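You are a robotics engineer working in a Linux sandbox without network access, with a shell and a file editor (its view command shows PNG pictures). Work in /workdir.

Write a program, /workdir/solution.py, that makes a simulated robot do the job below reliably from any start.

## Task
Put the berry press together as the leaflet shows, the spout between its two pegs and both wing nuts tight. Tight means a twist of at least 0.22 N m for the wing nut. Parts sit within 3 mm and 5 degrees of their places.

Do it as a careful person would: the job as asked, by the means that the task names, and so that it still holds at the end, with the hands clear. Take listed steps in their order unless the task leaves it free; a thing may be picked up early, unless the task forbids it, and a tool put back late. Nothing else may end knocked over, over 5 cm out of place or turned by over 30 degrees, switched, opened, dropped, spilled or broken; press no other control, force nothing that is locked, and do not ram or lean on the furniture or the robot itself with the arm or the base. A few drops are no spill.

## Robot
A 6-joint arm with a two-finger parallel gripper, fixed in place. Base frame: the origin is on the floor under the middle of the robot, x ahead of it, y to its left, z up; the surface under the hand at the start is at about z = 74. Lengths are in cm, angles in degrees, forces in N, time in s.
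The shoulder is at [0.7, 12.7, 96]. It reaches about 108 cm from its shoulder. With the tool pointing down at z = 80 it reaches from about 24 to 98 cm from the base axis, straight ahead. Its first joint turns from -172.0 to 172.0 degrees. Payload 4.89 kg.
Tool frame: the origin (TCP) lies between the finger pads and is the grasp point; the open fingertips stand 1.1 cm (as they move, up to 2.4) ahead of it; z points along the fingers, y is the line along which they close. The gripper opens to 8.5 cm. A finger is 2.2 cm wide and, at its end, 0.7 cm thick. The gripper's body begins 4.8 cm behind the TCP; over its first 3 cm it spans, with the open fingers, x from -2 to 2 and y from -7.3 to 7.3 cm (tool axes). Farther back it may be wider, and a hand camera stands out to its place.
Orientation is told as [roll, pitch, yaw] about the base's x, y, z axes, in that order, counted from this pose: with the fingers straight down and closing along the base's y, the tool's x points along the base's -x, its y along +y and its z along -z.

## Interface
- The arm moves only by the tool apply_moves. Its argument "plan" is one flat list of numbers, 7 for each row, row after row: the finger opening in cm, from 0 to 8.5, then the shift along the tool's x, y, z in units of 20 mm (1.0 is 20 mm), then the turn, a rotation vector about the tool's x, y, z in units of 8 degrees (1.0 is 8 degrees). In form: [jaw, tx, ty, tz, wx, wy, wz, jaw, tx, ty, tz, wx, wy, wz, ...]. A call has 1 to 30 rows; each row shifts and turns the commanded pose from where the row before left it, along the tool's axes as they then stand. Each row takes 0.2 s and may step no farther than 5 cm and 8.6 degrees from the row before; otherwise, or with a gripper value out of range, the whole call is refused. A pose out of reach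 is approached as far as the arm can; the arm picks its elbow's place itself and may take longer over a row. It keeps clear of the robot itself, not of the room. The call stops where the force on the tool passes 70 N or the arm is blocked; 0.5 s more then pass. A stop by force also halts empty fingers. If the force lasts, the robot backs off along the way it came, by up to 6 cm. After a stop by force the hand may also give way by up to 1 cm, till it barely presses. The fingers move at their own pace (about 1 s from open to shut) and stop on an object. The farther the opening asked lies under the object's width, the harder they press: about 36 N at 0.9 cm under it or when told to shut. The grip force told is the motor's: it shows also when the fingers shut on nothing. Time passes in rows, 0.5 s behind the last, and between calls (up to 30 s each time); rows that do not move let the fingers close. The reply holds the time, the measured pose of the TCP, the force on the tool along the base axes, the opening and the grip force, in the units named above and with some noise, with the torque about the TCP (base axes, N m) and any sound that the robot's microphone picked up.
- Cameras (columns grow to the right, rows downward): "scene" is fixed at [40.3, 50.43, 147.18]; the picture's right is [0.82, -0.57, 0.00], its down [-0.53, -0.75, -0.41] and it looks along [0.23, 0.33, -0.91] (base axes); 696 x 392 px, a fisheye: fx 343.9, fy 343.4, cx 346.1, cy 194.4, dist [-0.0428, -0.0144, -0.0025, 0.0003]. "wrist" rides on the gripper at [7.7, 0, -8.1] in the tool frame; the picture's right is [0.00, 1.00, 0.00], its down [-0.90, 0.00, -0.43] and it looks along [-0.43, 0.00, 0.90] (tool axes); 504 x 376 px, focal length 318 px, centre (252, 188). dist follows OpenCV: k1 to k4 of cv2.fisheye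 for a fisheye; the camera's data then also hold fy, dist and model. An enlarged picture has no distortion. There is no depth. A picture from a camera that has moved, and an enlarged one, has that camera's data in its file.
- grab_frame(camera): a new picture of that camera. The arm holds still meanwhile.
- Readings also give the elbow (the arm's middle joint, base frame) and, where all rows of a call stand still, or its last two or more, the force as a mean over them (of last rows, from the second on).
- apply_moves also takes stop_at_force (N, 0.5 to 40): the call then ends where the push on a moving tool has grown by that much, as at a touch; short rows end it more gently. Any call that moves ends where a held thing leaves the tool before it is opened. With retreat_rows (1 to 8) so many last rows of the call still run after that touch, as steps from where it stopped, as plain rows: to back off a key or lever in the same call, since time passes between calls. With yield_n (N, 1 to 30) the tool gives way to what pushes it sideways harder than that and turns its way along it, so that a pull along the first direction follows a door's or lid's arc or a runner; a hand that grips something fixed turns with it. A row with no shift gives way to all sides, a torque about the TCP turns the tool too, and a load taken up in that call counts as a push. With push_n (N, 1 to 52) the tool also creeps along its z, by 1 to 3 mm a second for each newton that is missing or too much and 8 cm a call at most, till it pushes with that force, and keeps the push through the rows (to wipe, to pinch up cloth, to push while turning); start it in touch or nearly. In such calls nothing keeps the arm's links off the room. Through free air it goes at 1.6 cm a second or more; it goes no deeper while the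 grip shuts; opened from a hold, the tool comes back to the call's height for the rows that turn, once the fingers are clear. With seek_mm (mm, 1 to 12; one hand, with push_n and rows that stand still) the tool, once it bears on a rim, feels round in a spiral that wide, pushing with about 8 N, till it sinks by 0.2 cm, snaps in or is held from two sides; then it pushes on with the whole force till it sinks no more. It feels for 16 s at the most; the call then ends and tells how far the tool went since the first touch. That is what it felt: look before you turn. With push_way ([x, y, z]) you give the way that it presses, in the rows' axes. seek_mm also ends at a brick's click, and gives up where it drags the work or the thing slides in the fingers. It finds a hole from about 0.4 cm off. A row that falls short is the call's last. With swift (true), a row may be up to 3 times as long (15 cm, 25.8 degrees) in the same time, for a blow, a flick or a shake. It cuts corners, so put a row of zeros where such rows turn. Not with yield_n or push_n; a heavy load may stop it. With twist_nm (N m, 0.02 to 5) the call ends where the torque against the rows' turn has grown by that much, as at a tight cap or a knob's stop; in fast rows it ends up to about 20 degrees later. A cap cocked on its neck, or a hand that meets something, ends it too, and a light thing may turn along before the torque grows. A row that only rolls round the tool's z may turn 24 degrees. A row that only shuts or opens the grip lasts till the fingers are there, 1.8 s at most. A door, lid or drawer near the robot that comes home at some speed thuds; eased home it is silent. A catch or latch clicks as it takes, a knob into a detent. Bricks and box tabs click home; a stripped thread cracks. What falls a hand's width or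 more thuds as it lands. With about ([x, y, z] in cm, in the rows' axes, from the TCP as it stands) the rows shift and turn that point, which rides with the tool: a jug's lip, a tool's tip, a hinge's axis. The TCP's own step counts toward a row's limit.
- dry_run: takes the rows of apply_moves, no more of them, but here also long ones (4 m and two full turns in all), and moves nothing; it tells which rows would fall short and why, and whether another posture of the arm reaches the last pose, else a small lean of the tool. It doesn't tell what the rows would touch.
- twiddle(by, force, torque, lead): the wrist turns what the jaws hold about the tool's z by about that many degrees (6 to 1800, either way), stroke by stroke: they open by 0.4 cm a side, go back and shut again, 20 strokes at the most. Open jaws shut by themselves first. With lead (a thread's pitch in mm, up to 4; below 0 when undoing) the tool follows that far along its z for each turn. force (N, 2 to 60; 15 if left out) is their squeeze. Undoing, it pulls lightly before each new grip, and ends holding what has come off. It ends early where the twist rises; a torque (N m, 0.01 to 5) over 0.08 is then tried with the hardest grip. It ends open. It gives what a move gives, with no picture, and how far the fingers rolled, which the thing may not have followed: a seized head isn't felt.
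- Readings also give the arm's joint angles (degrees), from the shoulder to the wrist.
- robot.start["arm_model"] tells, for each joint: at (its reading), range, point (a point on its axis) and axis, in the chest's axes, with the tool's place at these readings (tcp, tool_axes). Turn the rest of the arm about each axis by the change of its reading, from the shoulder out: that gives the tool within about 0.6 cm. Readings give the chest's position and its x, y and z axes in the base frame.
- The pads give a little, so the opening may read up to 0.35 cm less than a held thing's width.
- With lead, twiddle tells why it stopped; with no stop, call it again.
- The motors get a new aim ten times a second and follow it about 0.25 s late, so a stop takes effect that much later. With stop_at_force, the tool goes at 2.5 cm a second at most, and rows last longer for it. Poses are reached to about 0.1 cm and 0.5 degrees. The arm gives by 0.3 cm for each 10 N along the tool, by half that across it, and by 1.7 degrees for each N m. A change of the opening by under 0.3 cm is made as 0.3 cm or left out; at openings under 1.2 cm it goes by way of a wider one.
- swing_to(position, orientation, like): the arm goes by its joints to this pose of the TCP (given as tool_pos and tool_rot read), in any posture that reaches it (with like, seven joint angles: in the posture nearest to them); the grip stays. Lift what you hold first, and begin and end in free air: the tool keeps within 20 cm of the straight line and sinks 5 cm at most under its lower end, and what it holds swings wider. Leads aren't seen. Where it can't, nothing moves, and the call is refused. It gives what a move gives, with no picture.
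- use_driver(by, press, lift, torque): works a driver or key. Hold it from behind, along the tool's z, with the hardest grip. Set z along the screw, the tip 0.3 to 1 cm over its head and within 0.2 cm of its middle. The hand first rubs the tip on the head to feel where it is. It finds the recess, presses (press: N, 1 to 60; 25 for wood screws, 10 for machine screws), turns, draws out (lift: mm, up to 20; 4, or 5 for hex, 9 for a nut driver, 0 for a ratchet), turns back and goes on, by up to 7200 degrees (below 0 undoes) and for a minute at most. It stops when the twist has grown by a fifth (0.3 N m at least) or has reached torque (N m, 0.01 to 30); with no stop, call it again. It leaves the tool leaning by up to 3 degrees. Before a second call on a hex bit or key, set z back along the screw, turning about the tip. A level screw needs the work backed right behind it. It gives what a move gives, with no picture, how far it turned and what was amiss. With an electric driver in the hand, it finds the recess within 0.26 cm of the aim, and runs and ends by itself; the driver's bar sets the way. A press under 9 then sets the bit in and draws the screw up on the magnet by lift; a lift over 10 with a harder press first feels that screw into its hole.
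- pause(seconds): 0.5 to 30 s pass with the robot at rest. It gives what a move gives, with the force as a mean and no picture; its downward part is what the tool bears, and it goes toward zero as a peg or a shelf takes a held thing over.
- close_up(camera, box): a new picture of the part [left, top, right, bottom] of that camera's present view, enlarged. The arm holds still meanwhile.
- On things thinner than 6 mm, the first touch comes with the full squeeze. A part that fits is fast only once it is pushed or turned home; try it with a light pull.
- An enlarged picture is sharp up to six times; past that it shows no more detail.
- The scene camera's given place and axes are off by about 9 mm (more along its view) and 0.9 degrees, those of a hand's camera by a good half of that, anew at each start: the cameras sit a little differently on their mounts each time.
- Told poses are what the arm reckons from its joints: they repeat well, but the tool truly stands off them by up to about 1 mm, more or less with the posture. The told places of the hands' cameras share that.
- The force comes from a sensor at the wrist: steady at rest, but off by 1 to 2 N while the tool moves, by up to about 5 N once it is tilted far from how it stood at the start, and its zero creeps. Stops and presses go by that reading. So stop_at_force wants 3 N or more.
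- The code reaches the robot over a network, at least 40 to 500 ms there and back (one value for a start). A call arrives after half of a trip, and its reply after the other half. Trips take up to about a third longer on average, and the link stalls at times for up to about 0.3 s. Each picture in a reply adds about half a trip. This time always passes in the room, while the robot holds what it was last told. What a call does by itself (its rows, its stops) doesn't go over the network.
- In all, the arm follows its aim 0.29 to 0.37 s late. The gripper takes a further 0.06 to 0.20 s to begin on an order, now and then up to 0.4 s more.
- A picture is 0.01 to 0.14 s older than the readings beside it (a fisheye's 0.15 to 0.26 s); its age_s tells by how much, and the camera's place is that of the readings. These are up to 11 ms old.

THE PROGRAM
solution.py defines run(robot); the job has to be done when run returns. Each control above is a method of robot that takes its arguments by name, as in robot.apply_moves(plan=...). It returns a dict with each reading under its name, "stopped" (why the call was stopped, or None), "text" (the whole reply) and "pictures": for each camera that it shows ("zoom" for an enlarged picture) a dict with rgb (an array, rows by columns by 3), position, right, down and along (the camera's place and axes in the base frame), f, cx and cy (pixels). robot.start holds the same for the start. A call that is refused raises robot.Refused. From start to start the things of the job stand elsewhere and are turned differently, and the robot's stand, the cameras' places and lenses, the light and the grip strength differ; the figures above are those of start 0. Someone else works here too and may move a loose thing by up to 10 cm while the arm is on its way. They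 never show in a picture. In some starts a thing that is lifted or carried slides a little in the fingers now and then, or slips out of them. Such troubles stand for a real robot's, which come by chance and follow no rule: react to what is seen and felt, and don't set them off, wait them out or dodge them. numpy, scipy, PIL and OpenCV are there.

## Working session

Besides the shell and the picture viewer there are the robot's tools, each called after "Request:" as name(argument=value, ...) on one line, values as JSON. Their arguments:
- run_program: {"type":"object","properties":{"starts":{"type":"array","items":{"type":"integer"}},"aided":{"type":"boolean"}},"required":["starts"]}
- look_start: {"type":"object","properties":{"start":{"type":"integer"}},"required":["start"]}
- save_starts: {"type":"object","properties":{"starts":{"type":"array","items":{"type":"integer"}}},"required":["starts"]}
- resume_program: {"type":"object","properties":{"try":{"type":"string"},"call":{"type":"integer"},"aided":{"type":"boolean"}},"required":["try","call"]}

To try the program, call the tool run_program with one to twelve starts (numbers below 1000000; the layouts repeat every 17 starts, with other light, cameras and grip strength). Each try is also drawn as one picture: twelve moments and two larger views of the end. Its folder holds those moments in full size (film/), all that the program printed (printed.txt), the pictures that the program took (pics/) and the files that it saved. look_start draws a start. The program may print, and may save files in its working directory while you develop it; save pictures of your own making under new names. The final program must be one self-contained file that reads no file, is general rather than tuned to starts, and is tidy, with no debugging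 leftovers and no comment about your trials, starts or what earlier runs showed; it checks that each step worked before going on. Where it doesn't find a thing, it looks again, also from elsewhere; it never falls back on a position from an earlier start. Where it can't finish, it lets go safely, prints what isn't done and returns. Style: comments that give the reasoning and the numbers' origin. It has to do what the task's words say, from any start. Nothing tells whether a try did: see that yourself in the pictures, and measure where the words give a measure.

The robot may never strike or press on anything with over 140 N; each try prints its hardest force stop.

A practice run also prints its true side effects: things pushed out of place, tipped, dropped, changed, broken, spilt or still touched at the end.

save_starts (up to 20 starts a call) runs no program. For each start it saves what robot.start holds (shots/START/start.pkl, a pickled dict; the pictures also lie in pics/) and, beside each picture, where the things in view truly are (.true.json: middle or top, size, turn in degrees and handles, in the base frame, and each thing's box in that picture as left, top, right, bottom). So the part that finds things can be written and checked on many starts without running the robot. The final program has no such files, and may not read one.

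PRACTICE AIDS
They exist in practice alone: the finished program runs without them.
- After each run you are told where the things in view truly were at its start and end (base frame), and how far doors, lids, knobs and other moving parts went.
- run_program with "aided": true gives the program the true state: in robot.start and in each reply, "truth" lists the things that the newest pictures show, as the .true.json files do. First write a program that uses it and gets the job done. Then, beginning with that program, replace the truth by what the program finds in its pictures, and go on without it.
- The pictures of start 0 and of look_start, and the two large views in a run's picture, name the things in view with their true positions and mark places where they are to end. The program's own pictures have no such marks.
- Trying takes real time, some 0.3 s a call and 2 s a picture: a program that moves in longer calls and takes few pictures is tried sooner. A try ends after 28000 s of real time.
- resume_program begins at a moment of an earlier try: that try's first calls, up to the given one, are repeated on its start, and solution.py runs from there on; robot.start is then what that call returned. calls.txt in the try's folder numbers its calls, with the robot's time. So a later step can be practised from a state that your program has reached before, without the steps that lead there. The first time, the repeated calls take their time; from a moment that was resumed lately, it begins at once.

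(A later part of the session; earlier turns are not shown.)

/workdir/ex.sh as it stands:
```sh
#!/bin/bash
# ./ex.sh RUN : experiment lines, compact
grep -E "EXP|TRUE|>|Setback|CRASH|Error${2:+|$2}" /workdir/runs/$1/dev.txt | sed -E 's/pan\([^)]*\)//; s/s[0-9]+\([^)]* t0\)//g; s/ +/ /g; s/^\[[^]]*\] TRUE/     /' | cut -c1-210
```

```bash
cd /workdir && ./ex.sh 052_start1 "STEP|fit.* (ram|beam|wing)|from its|grip w|screw|^True|^False" | head -90
```

```text
[269 435s v0] ==== STEP 10 fit_hoop
[274 442s v2] grip w8.48 cost 0.0 at [82.9 -2. 76.4] roll -37 seat 1
[292 467s v5] > stopped in row 10: FORCE [59.38, -28.56, 88.53] [-1.0, -1.9, 1.8] -0.01 8.52
      hoop(-0.35,-0.66,0.01 w0 t0) s0(-0.15,0.04,-0.0 t1) s135(-0.05,-0.06,-0.0 t1) s45(-0.33,-0.08,-0.0 t4) s90(-0.26,0.05,-0.0 t4)
EXP [0.73 0.47] [-0.71 0.29 0.03] {0: 0.6, 180: 0.4, 90: 2.1, 45: 3.0, 135: 0.7, 225: 0.6, 315: 0.4, 270: 0.7}
EXP spread [59.42, -28.53, 92.2] gap 5.0 0.0 [0.4, -0.3, -0.2]
      hoop(-0.05,-0.16,0.01 w0 t0) s225(0.11,-0.06,-0.0 t1) 
      hoop(-0.05,-0.15,0.06 w-0 t0) s225(0.10,-0.08,0.0 t1) 
EXP [0.14 0.29] [-0.15 0.06 0.04] {0: 0.5, 180: 1.0, 90: 0.1, 45: 0.0, 135: 0.5, 225: 0.9, 315: 0.4, 270: 0.5}
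[341 543s v11] ==== STEP 11 fit_ram
[345 549s v13] fit24 ram 0.83 by [-0.88 -0.09 0. ] [ 0. 0. -0.] err(0.01,-0.00,0.00 w-0.0 t0.0/0)
[345 549s v13] grip w3.2 cost 0.0 at [83.8 15.7 85.7] roll 2 seat 0
[349 553s v14] fit25 ram 0.79 by [-0.02 0.02 0. ] [0. 0. 0.] err(-0.02,0.02,0.00 w-0.0 t0.0/0)
[360 573s v16] fit26 ram 0.82 by [ 0.03 0.01 -0.06] [0.2 0. 0. ] err(-0.02,0.07,0.13 w-0.0 t0.2/0)
      hoop(-0.07,-0.15,0.06 w-0 t0) ram(-0.07,-0.05,-0.03 w0 t0) s225(0.11,-0.09,0.0 t1) 
[378 602s v19] fit29 ram 0.71 by [-0.03 0.01 -0.01] [ 0. 0.2 -0. ] err(-0.00,-0.06,0.05 w-0.0 t0.1/0)
ram: 0.03 cm and 0.1 degrees from its place
[378 602s v19] ==== STEP 12 fit_beam
[382 605s v21] fit30 beam 0.90 by [-2.41 0. 0. ] [ 0. 0. -0.9] err(-0.01,-0.02,0.00 w0.1 t0.0/0)
[382 605s v21] grip w3.6 cost 0.0 at [ 56.8 -64. 76.7] roll -63 seat 0
[386 611s v22] fit31 beam 0.92 by [0. 0.03 0. ] [ 0. 0. -0.] err(-0.01,0.00,0.00 w0.1 t0.0/0)
[399 632s v24] fit32 beam 0.94 by [ 0. -0.03 -0.11] [ 0. 0.1 -0.3] err(0.01,0.01,0.13 w0.3 t0.2/0)
[404 636s v24] > stopped in row 19: FORCE [59.51, -24.56, 93.48] [0.5, -0.3, 1.5] 0.01 3.6
      beam(0.03,0.03,-0.01 w-0 t0) hoop(-0.07,-0.17,0.08 w-0 t0) ram(-0.07,-0.07,-0.01 w0 t0) s225(0.12,-0.07,0.0 t1) 
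[416 657s v27] fit35 beam 0.81 by [-0.04 -0.08 0.06] [ 0. 0. -0.4] err(-0.07,-0.05,0.07 w-0.4 t0.0/0)
beam: 0.11 cm and 0.0 degrees from its place
[416 657s v27] ==== STEP 13 fit_nuts
[420 662s v29] fit36 wing nut 0.95 by [-0.04 0.1 0. ] [ 0. 0. -151.5] err(-0.00,0.02,0.02 w0.5 t0.0/0)
[420 662s v29] grip w2.16 cost 0.0 at [ 52.1 -75.9 76.8] roll -100 seat 0
[424 669s v30] fit37 wing nut 0.94 by [ 0.03 -0.03 0. ] [ 0. 0. -0.2] err(0.03,-0.00,0.02 w0.3 t0.0/0)
[434 685s v32] fit38 wing nut 0.92 by [-0.03 -0. -0.04] [ 0.2 -0.4 -0. ] err(0.02,-0.05,0.02 w0.3 t0.5/0)
[436 687s v32] > stopped in row 9: FORCE [59.52, -38.9, 96.75] [0.8, -0.1, 1.2] 0.0 2.16
[438 692s v32] screw wing nut 2063.9999999999923
[520 847s v34] fit40 wing nut 0.91 by [ 0.02 -0.01 0. ] [ 0. 0. -164.] err(-0.04,-0.06,0.02 w0.0 t0.0/0)
[520 847s v34] grip w2.16 cost 0.0 at [ 45.3 -71.7 76.8] roll -7 seat 0
[524 852s v35] fit41 wing nut 0.92 by [0.01 0.05 0. ] [ 0. 0. -0.1] err(-0.03,-0.01,0.02 w-0.1 t0.0/0)
[539 875s v37] fit42 wing nut 0.91 by [ 0.07 -0.03 0.01] [-0.1 -0.1 0. ] err(0.06,-0.05,0.04 w-0.1 t0.5/1)
[544 879s v37] > stopped in row 9: FORCE [59.49, -18.04, 96.77] [0.8, -0.1, 0.9] 0.01 2.16
[546 885s v37] screw wing nut 2063.9999999999923
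[624 1030s v37] screw wing nut 900
[644 1058s v37] > stopped in row 7: the torque grew by the amount asked [59.54, -18.12, 96.01] [0.7, 0.5, 1.0] -0.08 2.04
True
[667 1100s v37] screw wing nut 900
[680 1117s v37] > stopped in row 5: the torque grew by the amount asked [59.51, -38.9, 96.03] [1.1, 0.9, 1.6] 0.05 2.04
True
[689 1134s v37] screw wing nut 900
[700 1149s v37] > stopped in row 2: the torque grew by the amount asked [59.48, -18.09, 95.97] [0.5, 1.0, 1.3] 0.17 2.16
True
      beam(0.02,0.03,0.01 w-0 t0) hoop(-0.18,-0.07,0.00 w-0 t0) nut(-0.08,0.03,-0.01 w-0 t0) nut(-0.08,0.04,-0.11 w-0 t0) ram(-0.08,-0.07,0.01 w-0 t0) s225(0.13,-0.08,0.1 t1) 
      beam(0.02,0.03,0.01 w-0 t0) hoop(-0.18,-0.07,0.00 w-0 t0) nut(-0.08,0.03,-0.01 w-0 t0) nut(-0.08,0.04,-0.11 w-0 t0) ram(-0.08,-0.07,0.01 w-0 t0) s225(0.13,-0.08,0.1 t1) 
```

```bash
cd /workdir
mkdir -p bak/052 && cp -r src dev bak/052/ && sed -n 620,706p runs/052_start1/calls.txt | awk '{printf "%s:%s ",$2,substr($4,1,5)}'
```

```text
1020.9:apply 1022.6:apply 1026.1:apply 1027.6:apply 1029.5:apply 1029.6:dry_r 1030.7:apply 1031.6:apply 1032.8:apply 1033.7:apply 1034.5:apply 1035.5:apply 1038.0:apply 1038.9:apply 1039.8:apply 1041.5:apply 1048.2:apply 1049.9:apply 1052.2:apply 1053.3:apply 1054.2:apply 1055.1:apply 1056.0:apply 1057.7:apply 1060.7:apply 1062.8:pause 1063.9:apply 1066.0:pause 1067.0:apply 1069.1:pause 1070.2:apply 1072.3:pause 1073.4:apply 1075.5:pause 1076.5:apply 1078.6:pause 1079.7:apply 1081.8:pause 1083.0:apply 1085.0:pause 1086.2:apply 1088.2:pause 1089.3:apply 1091.4:pause 1093.4:apply 1095.4:pause 1097.8:apply 1099.7:apply 1099.9:dry_r 1105.2:apply 1106.1:apply 1107.2:apply 1108.1:apply 1109.0:apply 1110.1:apply 1112.6:apply 1113.5:apply 1114.4:apply 1115.3:apply 1117.0:apply 1118.4:apply 1120.5:pause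 1121.6:apply 1123.7:pause 1124.8:apply 1126.8:pause 1127.9:apply 1130.0:pause 1131.7:apply 1133.6:apply 1133.7:dry_r 1139.2:apply 1140.1:apply 1141.2:apply 1142.1:apply 1143.0:apply 1143.9:apply 1146.4:apply 1147.3:apply 1148.8:apply 1149.8:apply 1151.9:pause 1153.0:apply 1155.0:pause 1156.5:apply 1158.4:apply 1158.6:dry_r 
```

View /workdir/runs/052_start1/film.png

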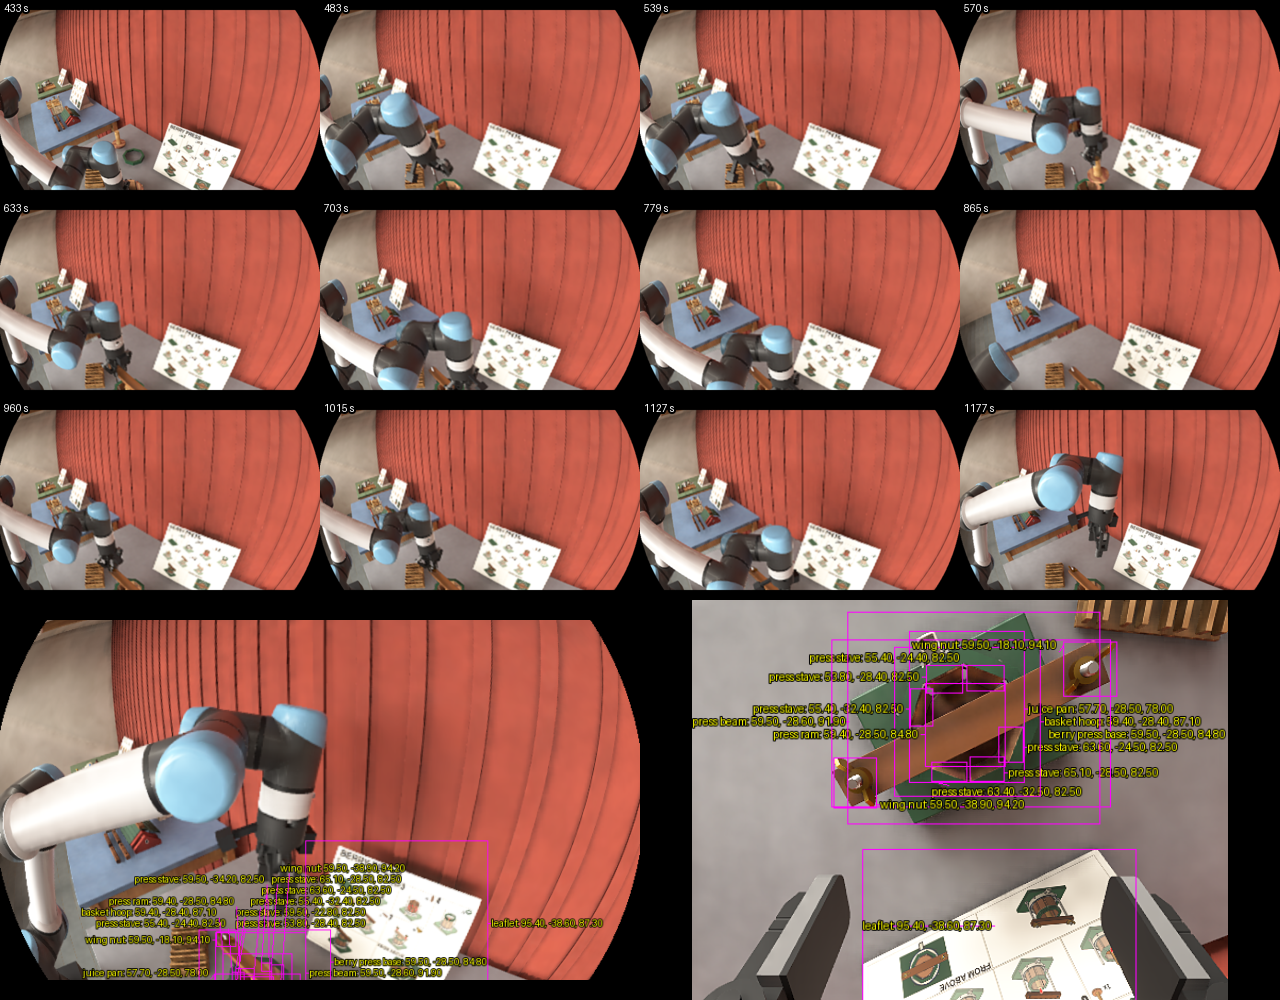

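```bash
cd /workdir && wc -l src/*.py dev/hooks.py && cat src/1_geometry.py src/2_shapes.py
```

```text
  105 src/1_geometry.py
  243 src/2_shapes.py
  299 src/3_arm.py
  301 src/4_eye.py
  194 src/5_scene.py
  381 src/6_job.py
  101 dev/hooks.py
 1624 total
"""Puts the berry press together: pan, eight staves, hoop, ram, beam and two wing nuts.

Lengths are in cm, angles in degrees, and poses are 4 x 4 matrices in the robot's base frame.
Everything is found with the wrist camera: first roughly by colour, then to a few tenths of a
millimetre by fitting the edges of the parts' known shapes to the pictures.
"""
from itertools import product

import cv2
import numpy as np
from scipy.ndimage import gaussian_filter1d, maximum_filter1d

TABLE = 74.0                                  # height of the work surface, as the task gives it
EX, EY, UP = np.eye(3)


class Setback(Exception):
    """A step went wrong in a way that another attempt may mend."""


class NoWay(Setback):
    """A move was not begun, since the arm has no clear way."""


# ---------------------------------------------------------------------------------------------
# Poses
# ---------------------------------------------------------------------------------------------

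def norm(v):
    return np.linalg.norm(v, axis=-1)


def unit(v):
    return v / np.maximum(norm(v), 1e-9)[..., None]


def wrap(angle, period=360.0):
    return (angle + period / 2) % period - period / 2


def along(angle):
    """The level unit vector at that bearing."""
    return np.array([np.cos(np.radians(angle)), np.sin(np.radians(angle)), 0.0])


def bearing(v):
    return np.degrees(np.arctan2(v[1], v[0]))


def shift(v):
    pose = np.eye(4)
    pose[:3, 3] = v
    return pose


def turn(vector):
    """The pose that turns about the origin by a rotation vector."""
    pose = np.eye(4)
    pose[:3, :3] = cv2.Rodrigues(np.radians(np.asarray(vector, float)))[0]
    return pose


def rotvec(pose):
    """The rotation vector of a pose; exact for small turns too."""
    r = pose[:3, :3]
    axis = np.array([r[2, 1] - r[1, 2], r[0, 2] - r[2, 0], r[1, 0] - r[0, 1]]) / 2
    if norm(axis) < 1e-6 and np.trace(r) < 0:
        return np.degrees(cv2.Rodrigues(r)[0].ravel())
    return unit(axis) * np.degrees(np.arctan2(norm(axis), (np.trace(r) - 1) / 2))


def flat(x, y, z, yaw=0.0):
    return shift([x, y, z]) @ turn(UP * yaw)


def place(pose):
    return pose[:3, 3]


def yaw_of(pose):
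    return bearing(pose[:3, 0])


def tilt_of(pose):
    return np.degrees(np.arccos(np.clip(pose[2, 2], -1, 1)))


def moved(pose, points):
    return np.asarray(points, float) @ pose[:3, :3].T + pose[:3, 3]


def at(point, pose):
    """The same orientation at another place."""
    return shift(point - place(pose)) @ pose


inv = np.linalg.inv
DOWN = np.diag([-1.0, 1.0, -1.0, 1.0])        # the tool at zero roll, pitch and yaw


def tool_pose(x, y, z, yaw=0.0, lean=0.0):
    """Fingers down, closing across the yaw; a positive lean points them ahead along the yaw."""
    return flat(x, y, z, yaw) @ DOWN @ turn(-EY * lean)


# ---------------------------------------------------------------------------------------------
# Shapes. All sizes were measured on the parts, from many pictures, to about 0.2 mm.
# Each shape has its origin in the middle of its foot.
# ---------------------------------------------------------------------------------------------

PLATE_TOP = 2.6
ROD_X, ROD_TOP = 10.4, 21.6
PEGS = [(s * x, y) for s in (1, -1) for x, y in ((6.15, 6.15), (7.12, -4.99), (1.7, -8.94))]
POCKET_RADIUS, POCKET_FLOOR = 5.7, 0.4
STAVE_LENGTH = 11.0
HOLDER_SLOTS = [flat(x, y, 0.8, 90) for x in (-7.5, -2.5, 2.5, 7.5) for y in (-3.4, 3.4)]
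HOOP_SEAT = 9.0                               # the hoop's foot over the staves' feet
RAM_SEAT, RAM_HEIGHT = 2.24, 12.0             # the ram stands on the pan's middle plate
BEAM_HEIGHT = 2.2
WING = [(1.05, 0.29), (2.055, 0.66), (2.474, 2.075), (1.784, 2.45), (0.9, 1.35)]


def polygon(sides, apothem, x=0.0, y=0.0):
    """Corners of a regular polygon that has a flat towards +x."""
    radius = apothem / np.cos(np.pi / sides)
    return [[x, y] + radius * along((k + 0.5) * 360 / sides)[:2] for k in range(sides)]


def rectangle(half_x, half_y, x=0.0, y=0.0):
    return [(x + half_x * i, y + half_y * j) for i, j in ((1, -1), (1, 1), (-1, 1), (-1, -1))]


class Shape:
    """A part as convex solids (for collisions and hidden lines) and as points on its edges.

    An edge point is a row of: place, direction, the normals of the two faces that meet there,
    the radius by which the edge is rounded, and whether it shows when both faces are seen.
    A point with no faces lies on the axis of a rod and stands for one side of its outline.
    """

    def __init__(self):
        self.solids, self.corners, self.edges = [], [], np.zeros((0, 14))

    def solid(self, outline, low, high, pose=np.eye(4)):
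        outline = np.array(outline, float)
        sides = unit(np.roll(outline, -1, 0) - outline)
        normals = np.vstack([np.c_[sides[:, 1], -sides[:, 0], 0 * sides[:, 0]], UP, -UP])
        offsets = np.r_[(normals[:-2, :2] * outline).sum(1), high, -low]
        self.solids.append(np.c_[normals, -offsets] @ inv(pose))
        self.corners.append(moved(pose, [(*p, z) for z in (low, high) for p in outline]))

    def line(self, a, b, face1, face2, radius=0.0, crease=False, spacing=0.7):
        a, b = np.array(a, float), np.array(b, float)
        count = max(2, round(norm(b - a) / spacing))
        rows = [[*(a + (b - a) * (k + 1) / (count + 1)), *unit(b - a), *face1, *face2, radius,
                 crease] for k in range(count)]
        self.edges = np.vstack([self.edges, rows])

    def circle(self, x, y, z, radius, up=1, out=1, crease=False, count=32):
        rows = [[*([x, y, z] + radius * e), *np.cross(UP, e), *(e * out), *(UP * up), 0, crease]
                for e in map(along, np.arange(count) * 360 / count)]
        self.edges = np.vstack([self.edges, rows])

    def rod(self, x, y, low, high, radius, spacing=1.0):
        for side in (1, -1):
            self.line([x, y, low], [x, y, high], 0 * UP, 0 * UP, side * radius, spacing=spacing)

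    def octagon(self, z, apothem, up=1, out=1, crease=False, half=None):
        half = half or apothem * np.tan(np.pi / 8)
        for e in map(along, range(0, 360, 45)):
            middle, side = e * apothem + UP * z, np.cross(UP, e) * half
            self.line(middle - side, middle + side, e * out, UP * up, 0, crease)

    def box(self, middle, half, radius=0.0, crease=False, spacing=(0.8, 0.8, 0.8)):
        self.solid(rectangle(*half[:2], *middle[:2]), middle[2] - half[2], middle[2] + half[2])
        for i, s, t in product(range(3), (1, -1), (1, -1)):
            way, face1, face2 = np.roll(np.eye(3), -i, 0) * [[1], [s], [t]]
            centre, reach = middle + (face1 + face2) * half, way * (half[i] - radius)
            self.line(centre - reach, centre + reach, face1, face2, radius, crease, spacing[i])


def base_shape():
    shape = Shape()
    shape.box([0, 0, PLATE_TOP / 2], [12.5, 9.5, PLATE_TOP / 2], 0.3)
    shape.edges = shape.edges[shape.edges[:, 2] > 0]     # its shadow blurs the plate's foot
    for x in (ROD_X, -ROD_X):
        shape.solid(polygon(8, 0.46, x), PLATE_TOP, ROD_TOP)
        shape.rod(x, 0, 4, 15.5, 0.5)
        shape.rod(x, 0, 16.5, ROD_TOP - 0.2, 0.5, spacing=0.6)
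        shape.circle(x, 0, 3.43, 1.1, crease=True, count=14)
        shape.circle(x, 0, ROD_TOP, 0.4, crease=True, count=10)
    for x, y in PEGS:
        shape.rod(x, y, PLATE_TOP, 3.7, 0.4, spacing=0.3)
    return shape


def pan_shape():
    """The spout points along -y; the pockets lie between the two octagons."""
    shape = Shape()
    shape.solid(polygon(24, 8.1), 0, 2.2)
    shape.solid(rectangle(1.2, 1.9, 0, -10), 0, 1.35)
    shape.circle(0, 0, 2.85, 8.22, crease=True, count=72)
    shape.circle(0, 0, 2.85, 7.85, out=-1, crease=True, count=72)
    shape.octagon(2.62, 6.7)
    shape.octagon(2.24, 4.95, crease=True, half=1.8)
    for half, z, up, out in ((1.2, 1.35, UP, 1), (1.2, 0, -UP, 1), (0.9, 1.35, UP, -1)):
        end = np.array([0, -10.7 - half, z])  # dense, since only the spout tells the pan's turn
        shape.line(end - half * EX, end + half * EX, -EY * out, up, 0, z > 0, spacing=0.17)
        for side in (EX, -EX):
            shape.line(end + half * side, [0, -8.4, z] + half * side, side * out, up, 0, z > 0,
                       spacing=0.17)
    return shape


def stave_shape():
    shape = Shape()
    shape.box([0, 0, STAVE_LENGTH / 2], [1.9, 0.5, STAVE_LENGTH / 2], 0.15, True, (0.2, 0.1, 0.5))
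    long_edges = np.abs(shape.edges[:, 5]) > 0.5
    shape.edges[long_edges, 13] = 0           # the light differs too little from side to side
    return shape


def holder_shape():
    shape = Shape()
    shape.box([0, 0, 0.4], [9.5, 6.0, 0.4])
    shape.solid(rectangle(8.8, 5.8), 0.8, 2.8)
    return shape


def hoop_shape():
    shape = Shape()
    for yaw in range(0, 360, 45):
        wall = [(5.35, -2.216), (6.65, -2.755), (6.65, 2.755), (5.35, 2.216)]
        shape.solid(wall, 2.0, 2.3, turn(UP * yaw))
        shape.solid(rectangle(0.2, 2.6, 6.45), 0, 2.0, turn(UP * yaw))
    shape.octagon(2.3, 6.65)
    shape.octagon(0, 6.65, up=-1)
    shape.octagon(2.3, 5.35, out=-1)
    shape.octagon(2.0, 5.35, up=-1, out=-1)
    return shape


def ram_shape():
    shape = Shape()
    shape.solid(polygon(24, 4.88), 0, 1.83)
    shape.solid(polygon(16, 1.57), 1.83, RAM_HEIGHT)
    shape.circle(0, 0, 1.83, 4.92, count=48)
    shape.circle(0, 0, 0, 4.92, up=-1, count=48)
    shape.circle(0, 0, RAM_HEIGHT, 1.6, crease=True, count=24)
    shape.rod(0, 0, 2.2, RAM_HEIGHT, 1.6, spacing=0.5)
    return shape


def beam_shape():
    shape = Shape()
    shape.box([0, 0, BEAM_HEIGHT / 2], [12.4, 1.8, BEAM_HEIGHT / 2], 0.1, spacing=(0.9, 0.25, 0.4))
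    for x in (ROD_X, -ROD_X):
        shape.circle(x, 0, BEAM_HEIGHT, 0.57, out=-1, crease=True, count=20)
    return shape


def nut_shape():
    """The wings stand along x."""
    shape = Shape()
    shape.solid(polygon(16, 1.03), 0, 1.33)
    shape.circle(0, 0, 1.33, 1.05, crease=True, count=24)
    shape.circle(0, 0, 0, 1.05, up=-1, count=24)
    shape.circle(0, 0, 1.33, 0.55, out=-1, crease=True, count=16)
    shape.rod(0, 0, 0, 1.33, 1.05, spacing=0.3)
    for yaw in (0, 180):
        upright = turn(UP * yaw) @ turn(EX * 90)
        shape.solid(WING, -0.18, 0.18, upright)
        for a, b, side in ((WING[k], WING[k + 1], s) for k in range(4) for s in (1, -1)):
            rim = unit(moved(upright, [b[1] - a[1], a[0] - b[0], 0]))
            shape.line(*moved(upright, [(*a, side * 0.18), (*b, side * 0.18)]), rim,
                       moved(upright, UP * side), crease=True, spacing=0.25)
    return shape


def leaflet_shape():
    """An A3 card that leans back on a prop; its printed side faces -y."""
    shape = Shape()
    shape.solid([(0, 0), (19.3, 0), (13.5, 26.5)], -21, 21, turn(UP * 90) @ turn(EX * 90))
    top = np.array([0, 13.5, 26.5])
    front = np.cross(EX, unit(top))
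    for s, height in ((-1, 0), (1, 1)):
        shape.line(s * 21 * EX, s * 21 * EX + top, front, s * EX, crease=True, spacing=1.5)
        shape.line(top * height - 21 * EX, top * height + 21 * EX, front, s * unit(top),
                   crease=True, spacing=1.5)
    return shape


BASE, PAN, STAVE, HOLDER = base_shape(), pan_shape(), stave_shape(), holder_shape()
HOOP, RAM, BEAM, NUT = hoop_shape(), ram_shape(), beam_shape(), nut_shape()
LEAFLET = leaflet_shape()


class Thing:
    """One object in the room, at the pose where it is believed to be."""

    def __init__(self, name, shape, pose):
        self.name, self.shape, self.pose = name, shape, pose

    def points(self):
        return moved(self.pose, self.shape.edges[:, :3])

    def corners(self):
        return moved(self.pose, np.vstack(self.shape.corners))

    def middle(self):
        return (self.corners().min(0) + self.corners().max(0)) / 2

    def planes(self):
        back = inv(self.pose)
        return [solid @ back for solid in self.shape.solids]


def carry(group, pose):
    """Gives the first thing a new pose; the others keep their places on it."""
    step = pose @ inv(group[0].pose)
    for thing in group:
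        thing.pose = step @ thing.pose


class Solids:
    """Many convex solids in one array, for quick tests of distance and of sight."""

    def __init__(self, solids):
        self.planes = np.vstack(solids)
        self.starts = np.cumsum([0] + [len(solid) for solid in solids[:-1]])

    def heights(self, points):
        return points @ self.planes[:, :3].T + self.planes[:, 3]

    def distance(self, points):
        """How far each point is from the nearest solid; it errs short off corners."""
        return np.maximum.reduceat(self.heights(points), self.starts, 1).min(1)

    def hide(self, points, eye, shrink):
        """Which points the solids, made smaller by shrink, hide from the eye."""
        here, there = self.heights(points) + shrink, self.heights(eye) + shrink
        crossing = here / np.where(np.abs(here - there) < 1e-9, 1e-9, here - there)
        enter = np.where(here > 0, np.where(there > 0, 2, crossing), 0)
        leave = np.where((here <= 0) & (there > 0), crossing, 1)
        return (np.maximum.reduceat(enter, self.starts, 1)
                < np.minimum.reduceat(leave, self.starts, 1)).any(1)
```

```bash
cd /workdir && cat src/3_arm.py
```

```text
# ---------------------------------------------------------------------------------------------
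# The arm
# ---------------------------------------------------------------------------------------------

CAMERA_AT = np.array([7.7, 0.0, -8.1])        # in the tool frame, from the robot's description
CAMERA_WAY = unit(np.array([-0.43, 0.0, 0.90]))
ROLL_LIMIT = 171.0                            # the last joint ends at 175 degrees
TRAVEL_MARGIN = 1.5                           # room kept round everything on the way


def fingertip(opening):
    """How far the fingertips stand ahead of the TCP; found by touching the table."""
    return np.interp(opening, [0, 2.6, 5, 7, 8.5], [2.46, 2.42, 2.14, 1.66, 1.13])


def hand_balls(opening):
    """Fingers, links, body and camera as rows of x, y, z and radius in the tool frame."""
    half, tip = opening / 2, fingertip(opening)
    side = [(x, half + 0.35, tip - 0.35, 0.35) for x in (-0.8, 0, 0.8)]
    side += [(x, half + 0.7, tip - back, 0.7) for x in (-0.5, 0.5) for back in (1.2, 2.3, 3.4)]
    side += [(0, half + 1.3, tip - 5.0, 1.5), (0, 2.9 + 0.5 * half, -4.6, 1.9),
             (0, 4.3 + 0.25 * half, -7.0, 2.1)]
    middle = [(0, 0, -7, 2.4), (0, 0, -10.5, 4.3), (0, 0, -14, 4.3), (0, 0, -17.5, 4.5),
              (-4, 0, -12, 2.5), (5.5, 0, -12, 2.2)]
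    side += [(x, 0.75, z, 1.15) for x, z in ((7.35, -8.5), (8.7, -9.1), (8, -9.8), (9.35, -10.5))]
    return np.array(side + [(x, -y, z, r) for x, y, z, r in side] + middle)


def finger_solids(opening):
    """What the fingers hide from the camera, a little enlarged."""
    half, tip = opening / 2, fingertip(opening)
    shape = Shape()
    for s in (1, -1):
        shape.solid(rectangle(1.3, 0.9, 0, s * (half + 0.75)), tip - 4, tip + 0.2)
        shape.solid(rectangle(2.1, 4.0, 0, s * (half + 3.85)), -7.5, tip - 3.3)
    return shape


class Linkage:
    """Closed-form inverse kinematics of the six joints, with lengths from robot.start."""

    def __init__(self, start):
        model = start['arm_model']
        points = np.array(model['point']) + start['chest position']
        across = np.array(model['axis'][1])
        self.root = points[0]
        self.upper_side, self.fore_side, self.wrist_side = (points[[1, 3, 5]] - self.root) @ across
        self.upper = norm(np.cross(points[3] - points[1], across))
        self.fore = norm(np.cross(points[4] - points[3], across))
        self.wrist = abs((points[6] - points[5]) @ model['axis'][5])
        self.hand = (model['tcp'] - np.array(model['point'][5])) @ model['axis'][6]

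    def heading(self, pose):
        """The first joint's angle for a pose of the tool."""
        out = place(pose) - self.hand * pose[:3, 2] - self.root
        return bearing(out) - np.degrees(np.arcsin(min(1, self.wrist_side / norm(out[:2]))))

    def solve(self, pose):
        """The last joint's angle, the spare reach and balls round the links; None out of reach."""
        wrist = place(pose) - self.hand * pose[:3, 2]
        ahead = along(self.heading(pose))
        left = np.cross(UP, ahead)
        spoke = unit(np.cross(pose[:3, 2], left))
        roll = np.degrees(np.arctan2(pose[:3, 1] @ spoke, -pose[:3, 0] @ spoke))
        end = wrist - self.wrist * spoke - self.root
        x, z = end @ ahead, end[2]
        span = np.hypot(x, z)
        spare = self.upper + self.fore - span
        if spare < 0.5 or x < 10:
            return None
        rise = np.arctan2(z, x) + np.arccos((self.upper ** 2 + span ** 2 - self.fore ** 2)
                                            / (2 * self.upper * span))
        if rise > np.radians(112):            # leaning back further, the elbow meets the body
            return None
        elbow = self.root + self.upper * (np.cos(rise) * ahead + np.sin(rise) * UP)
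        fore_end = self.root + x * ahead + z * UP
        links = [(self.root + self.upper_side * left, elbow + self.upper_side * left, 8),
                 (elbow + self.fore_side * left, fore_end + self.fore_side * left, 10),
                 (fore_end, fore_end + self.wrist_side * left, 3),
                 (fore_end + self.wrist_side * left, wrist, 3)]
        centres = np.vstack([np.linspace(a, b, count) for a, b, count in links])
        return roll, spare, np.c_[centres, np.full(len(centres), 6.8)]    # the links' thickness


class Arm:
    """Moves the tool. Rows are steps from the commanded pose, so that pose is tracked here."""

    def __init__(self, robot, things):
        self.robot, self.things = robot, things
        self.linkage = Linkage(robot.start)
        self.reading = robot.start
        self.aim = self.pose
        self.jaw = 8.5
        self.held, self.hold, self.width = None, None, 0.0    # hold: its pose in the tool frame

    @property
    def pose(self):
        roll, pitch, yaw = self.reading['tool_rot']
        return flat(*self.reading['tool_pos'], yaw) @ turn(EY * pitch) @ turn(EX * roll) @ DOWN

    @property
    def gap(self):
        return self.reading['finger_gap']

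    @property
    def roll(self):
        return self.reading['joint angles'][-1]

    def note(self, reading):
        """Takes in a reply, and notices when the held thing has gone."""
        self.reading = reading
        if self.held is None:
            return
        if self.gap < self.width - 0.45 or 'left the tool' in (reading['stopped'] or ''):
            name, self.held, self.aim = self.held.name, None, self.pose
            raise Setback(f'the {name} slipped out of the fingers')
        self.held.pose = self.pose @ self.hold

    # ----- plain moves

    def line(self, start, goal, step, angle, ease=False):
        """Poses along a straight line, turning the way that the last joint allows."""
        def split(pose):
            axis = np.cross(-UP, pose[:3, 2])
            lean = unit(axis) * np.degrees(np.arctan2(norm(axis), -pose[2, 2]))
            middle = self.linkage.heading(pose)
            yaw = middle + wrap(yaw_of(turn(-lean) @ pose @ DOWN) - middle)
            return np.r_[place(pose), lean, yaw]

        a, b = split(start), split(goal)
        size = max(norm(b[:3] - a[:3]) / step, norm(b[3:] - a[3:]) / angle, 1e-3)
        count = int(np.ceil(1.6 * size + 1 if ease else size))
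        shares = np.arange(1, count + 1) / count
        if ease:                              # the arm lags its aim: stop at corners, not cut them
            shares = (1 - np.cos(np.pi * shares)) / 2
        return [shift(c[:3]) @ turn(c[3:6]) @ turn(UP * c[6]) @ DOWN
                for c in a + np.outer(shares, b - a)]

    def rows(self, path):
        steps = [inv(a) @ b for a, b in zip([self.aim] + path, path)]
        return [float(v) for s in steps for v in (self.jaw, *place(s) / 2, *rotvec(s) / 8)]

    def follow(self, path, **stops):
        """Runs a path; tells whether one of the stops that were asked for ended it."""
        for first in range(0, len(path), 30):
            part = path[first:first + 30]
            reading = self.robot.apply_moves(plan=self.rows(part), **stops)
            self.aim = part[-1]
            self.note(reading)
            if reading['stopped'] or 'out of reach' in reading['text']:
                self.aim = self.pose
                if stops and 'asked' in (reading['stopped'] or ''):
                    return True
                raise Setback(f"the arm stopped short ({reading['stopped'] or 'out of reach'})")
        return False

    def move(self, goal, step=4.4):
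        self.follow(self.line(self.aim, goal, step, 7.8, ease=True))

    def rise(self, height, step=2.0):
        self.move(shift(UP * height) @ self.aim, step)

    def settle(self, goal, within=0.05):
        """Moves to the goal and takes out what the joints' friction leaves of the way."""
        if not np.allclose(goal, self.aim):
            self.move(goal, 2.0)
        for _ in range(3):
            miss = place(goal) - place(self.pose)
            twist = rotvec(goal @ inv(self.pose))
            if norm(miss) < within and norm(twist) < 5 * within:
                break
            self.follow([at(place(self.aim) + miss, turn(twist) @ self.aim)])
            self.aim = goal

    def touch(self, goal, force, step=0.3):
        """Goes slowly towards the goal; tells whether it met something on the way.

        The force reading can jump as the tool starts, so a stop far from the goal is tried again.
        """
        for _ in range(2):
            met = self.follow(self.line(self.aim, goal, step, 2.0), stop_at_force=force)
            if not met or norm(place(goal) - place(self.pose)) < 0.6:
                break
        return met

    def twist(self, angle, pitch, step, **stops):
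        """Rolls about the tool's axis, clockwise from above, and follows a thread down."""
        shares = np.linspace(0, angle, int(np.ceil(abs(angle) / step)) + 1)[1:]
        return self.follow([self.aim @ flat(0, 0, pitch * a / 360, a) for a in shares], **stops)

    def rest(self):
        """A reading whose forces are means, taken after they have settled."""
        self.note(self.robot.pause(seconds=1.5))
        return self.reading

    def grip(self, opening):
        self.jaw = opening
        self.follow([self.aim])

    def let_go(self, opening):
        self.held = None
        self.grip(opening)

    # ----- moves that keep clear of the things

    def obstacles(self, skip=(), floor=TABLE):
        table = np.array([[0, 0, 1, -floor]])
        return Solids([table] + [solid for thing in self.things for solid in thing.planes()
                                 if thing is not self.held and thing not in skip])

    def room(self, pose, obstacles, opening, cargo=None):
        """The least distance of arm, hand and cargo from the obstacles; -inf out of reach."""
        solved = self.linkage.solve(pose)
        if solved is None or abs(solved[0]) > ROLL_LIMIT:
            return -np.inf
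        hand = hand_balls(opening)
        if cargo is not None:
            hand = np.vstack([hand, cargo])
        balls = np.vstack([solved[2], np.c_[moved(pose, hand[:, :3]), hand[:, 3]]])
        if (balls[:, 2] - balls[:, 3]).min() < TABLE - 0.1:
            return -np.inf
        return (obstacles.distance(balls[:, :3]) - balls[:, 3]).min()

    def ease(self, pose):
        """0 to 1: how far a pose is from the end of the reach (6 cm) and of the roll (25 deg)."""
        roll, spare, _ = self.linkage.solve(pose)
        return min(1, spare / 6, (ROLL_LIMIT - abs(roll)) / 25)

    def cargo(self):
        if self.held is None:
            return None
        points = moved(self.hold, self.held.shape.edges[::2, :3])
        return np.c_[points, np.full(len(points), 0.1)]

    def routes(self, goal):
        """Lists of corners from here to the goal, shortest first: straight, or up and over."""
        def above(pose, height, back):
            inward = -unit(place(pose) * [1, 1, 0])
            return at(np.r_[place(pose)[:2], max(height, pose[2, 3])] + inward * back, pose)

        found = [[goal]]
        heights = np.arange(min(self.aim[2, 3], goal[2, 3]), TABLE + 48, 3.0)
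        for height, back1, back2 in product(heights, (0, 7, 16, -7), (0, 7, 16, -7)):
            up, down = above(self.aim, height, back1), above(goal, height, back2)
            if self.linkage.solve(up) is None or self.linkage.solve(down) is None:
                continue
            found.append([up, down, goal])
            if back1 == back2 or 0 in (back1, back2):
                halfway = self.line(up, down, 1e3, 1e3, ease=True)[0]
                for radius in (46, 60):       # round the front of the press, or clear of the body
                    way = along((bearing(place(up)) + bearing(place(down))) / 2) * radius
                    found.append([up, at(way + UP * halfway[2, 3], halfway), down, goal])

        def length(corners):
            points = np.array([place(pose) for pose in [self.aim] + corners])
            return norm(np.diff(points, axis=0)).sum() + 3 * len(corners)
        return sorted(found, key=length)

    def travel(self, goal, step=4.4):
        """Goes to the goal by the shortest of the routes that is clear of all known things."""
        obstacles, cargo = self.obstacles(), self.cargo()
        opening = max(self.gap, self.jaw)
        near_start = min(TRAVEL_MARGIN, self.room(self.aim, obstacles, opening, cargo) - 0.15)
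        near_goal = min(TRAVEL_MARGIN, self.room(goal, obstacles, opening, cargo) - 0.15)
        if not np.isfinite(near_goal):
            raise NoWay('a pose is out of reach')
        known = {}

        def clear(a, b):
            key = (a.tobytes(), b.tobytes())
            if key not in known:
                margin = min(near_start if a is self.aim else TRAVEL_MARGIN,
                             near_goal if b is goal else TRAVEL_MARGIN)
                poses = self.line(a, b, 1.5, 6.0)
                known[key] = all(self.room(pose, obstacles, opening, cargo) >= margin
                                 for pose in poses[::5] + poses)
            return known[key]

        for corners in self.routes(goal):
            legs = [(a, b) for a, b in zip([self.aim] + corners, corners)
                    if not np.allclose(a, b, atol=1e-3)]
            if not all(clear(a, b) for a, b in legs):
                continue
            path = [pose for a, b in legs for pose in self.line(a, b, step, 7.8, ease=True)]
            sparse = path[::-(len(path) // 30 + 1)][::-1]
            if not path or 'fall short' not in self.robot.dry_run(plan=self.rows(sparse))['text']:
                self.follow(path)
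                return
        raise NoWay('there is no clear way for the arm')


def viewing_pose(target, distance, yaw, lean=0.0):
    """The tool pose that has the target in the middle of the part of the picture that the
    fingers leave free, which lies 12 degrees over the camera's axis."""
    pose = tool_pose(0, 0, 0, yaw, lean)
    way = moved(pose @ turn(EY * 12), CAMERA_WAY)
    return at(target - way * distance - moved(pose, CAMERA_AT), pose)
```

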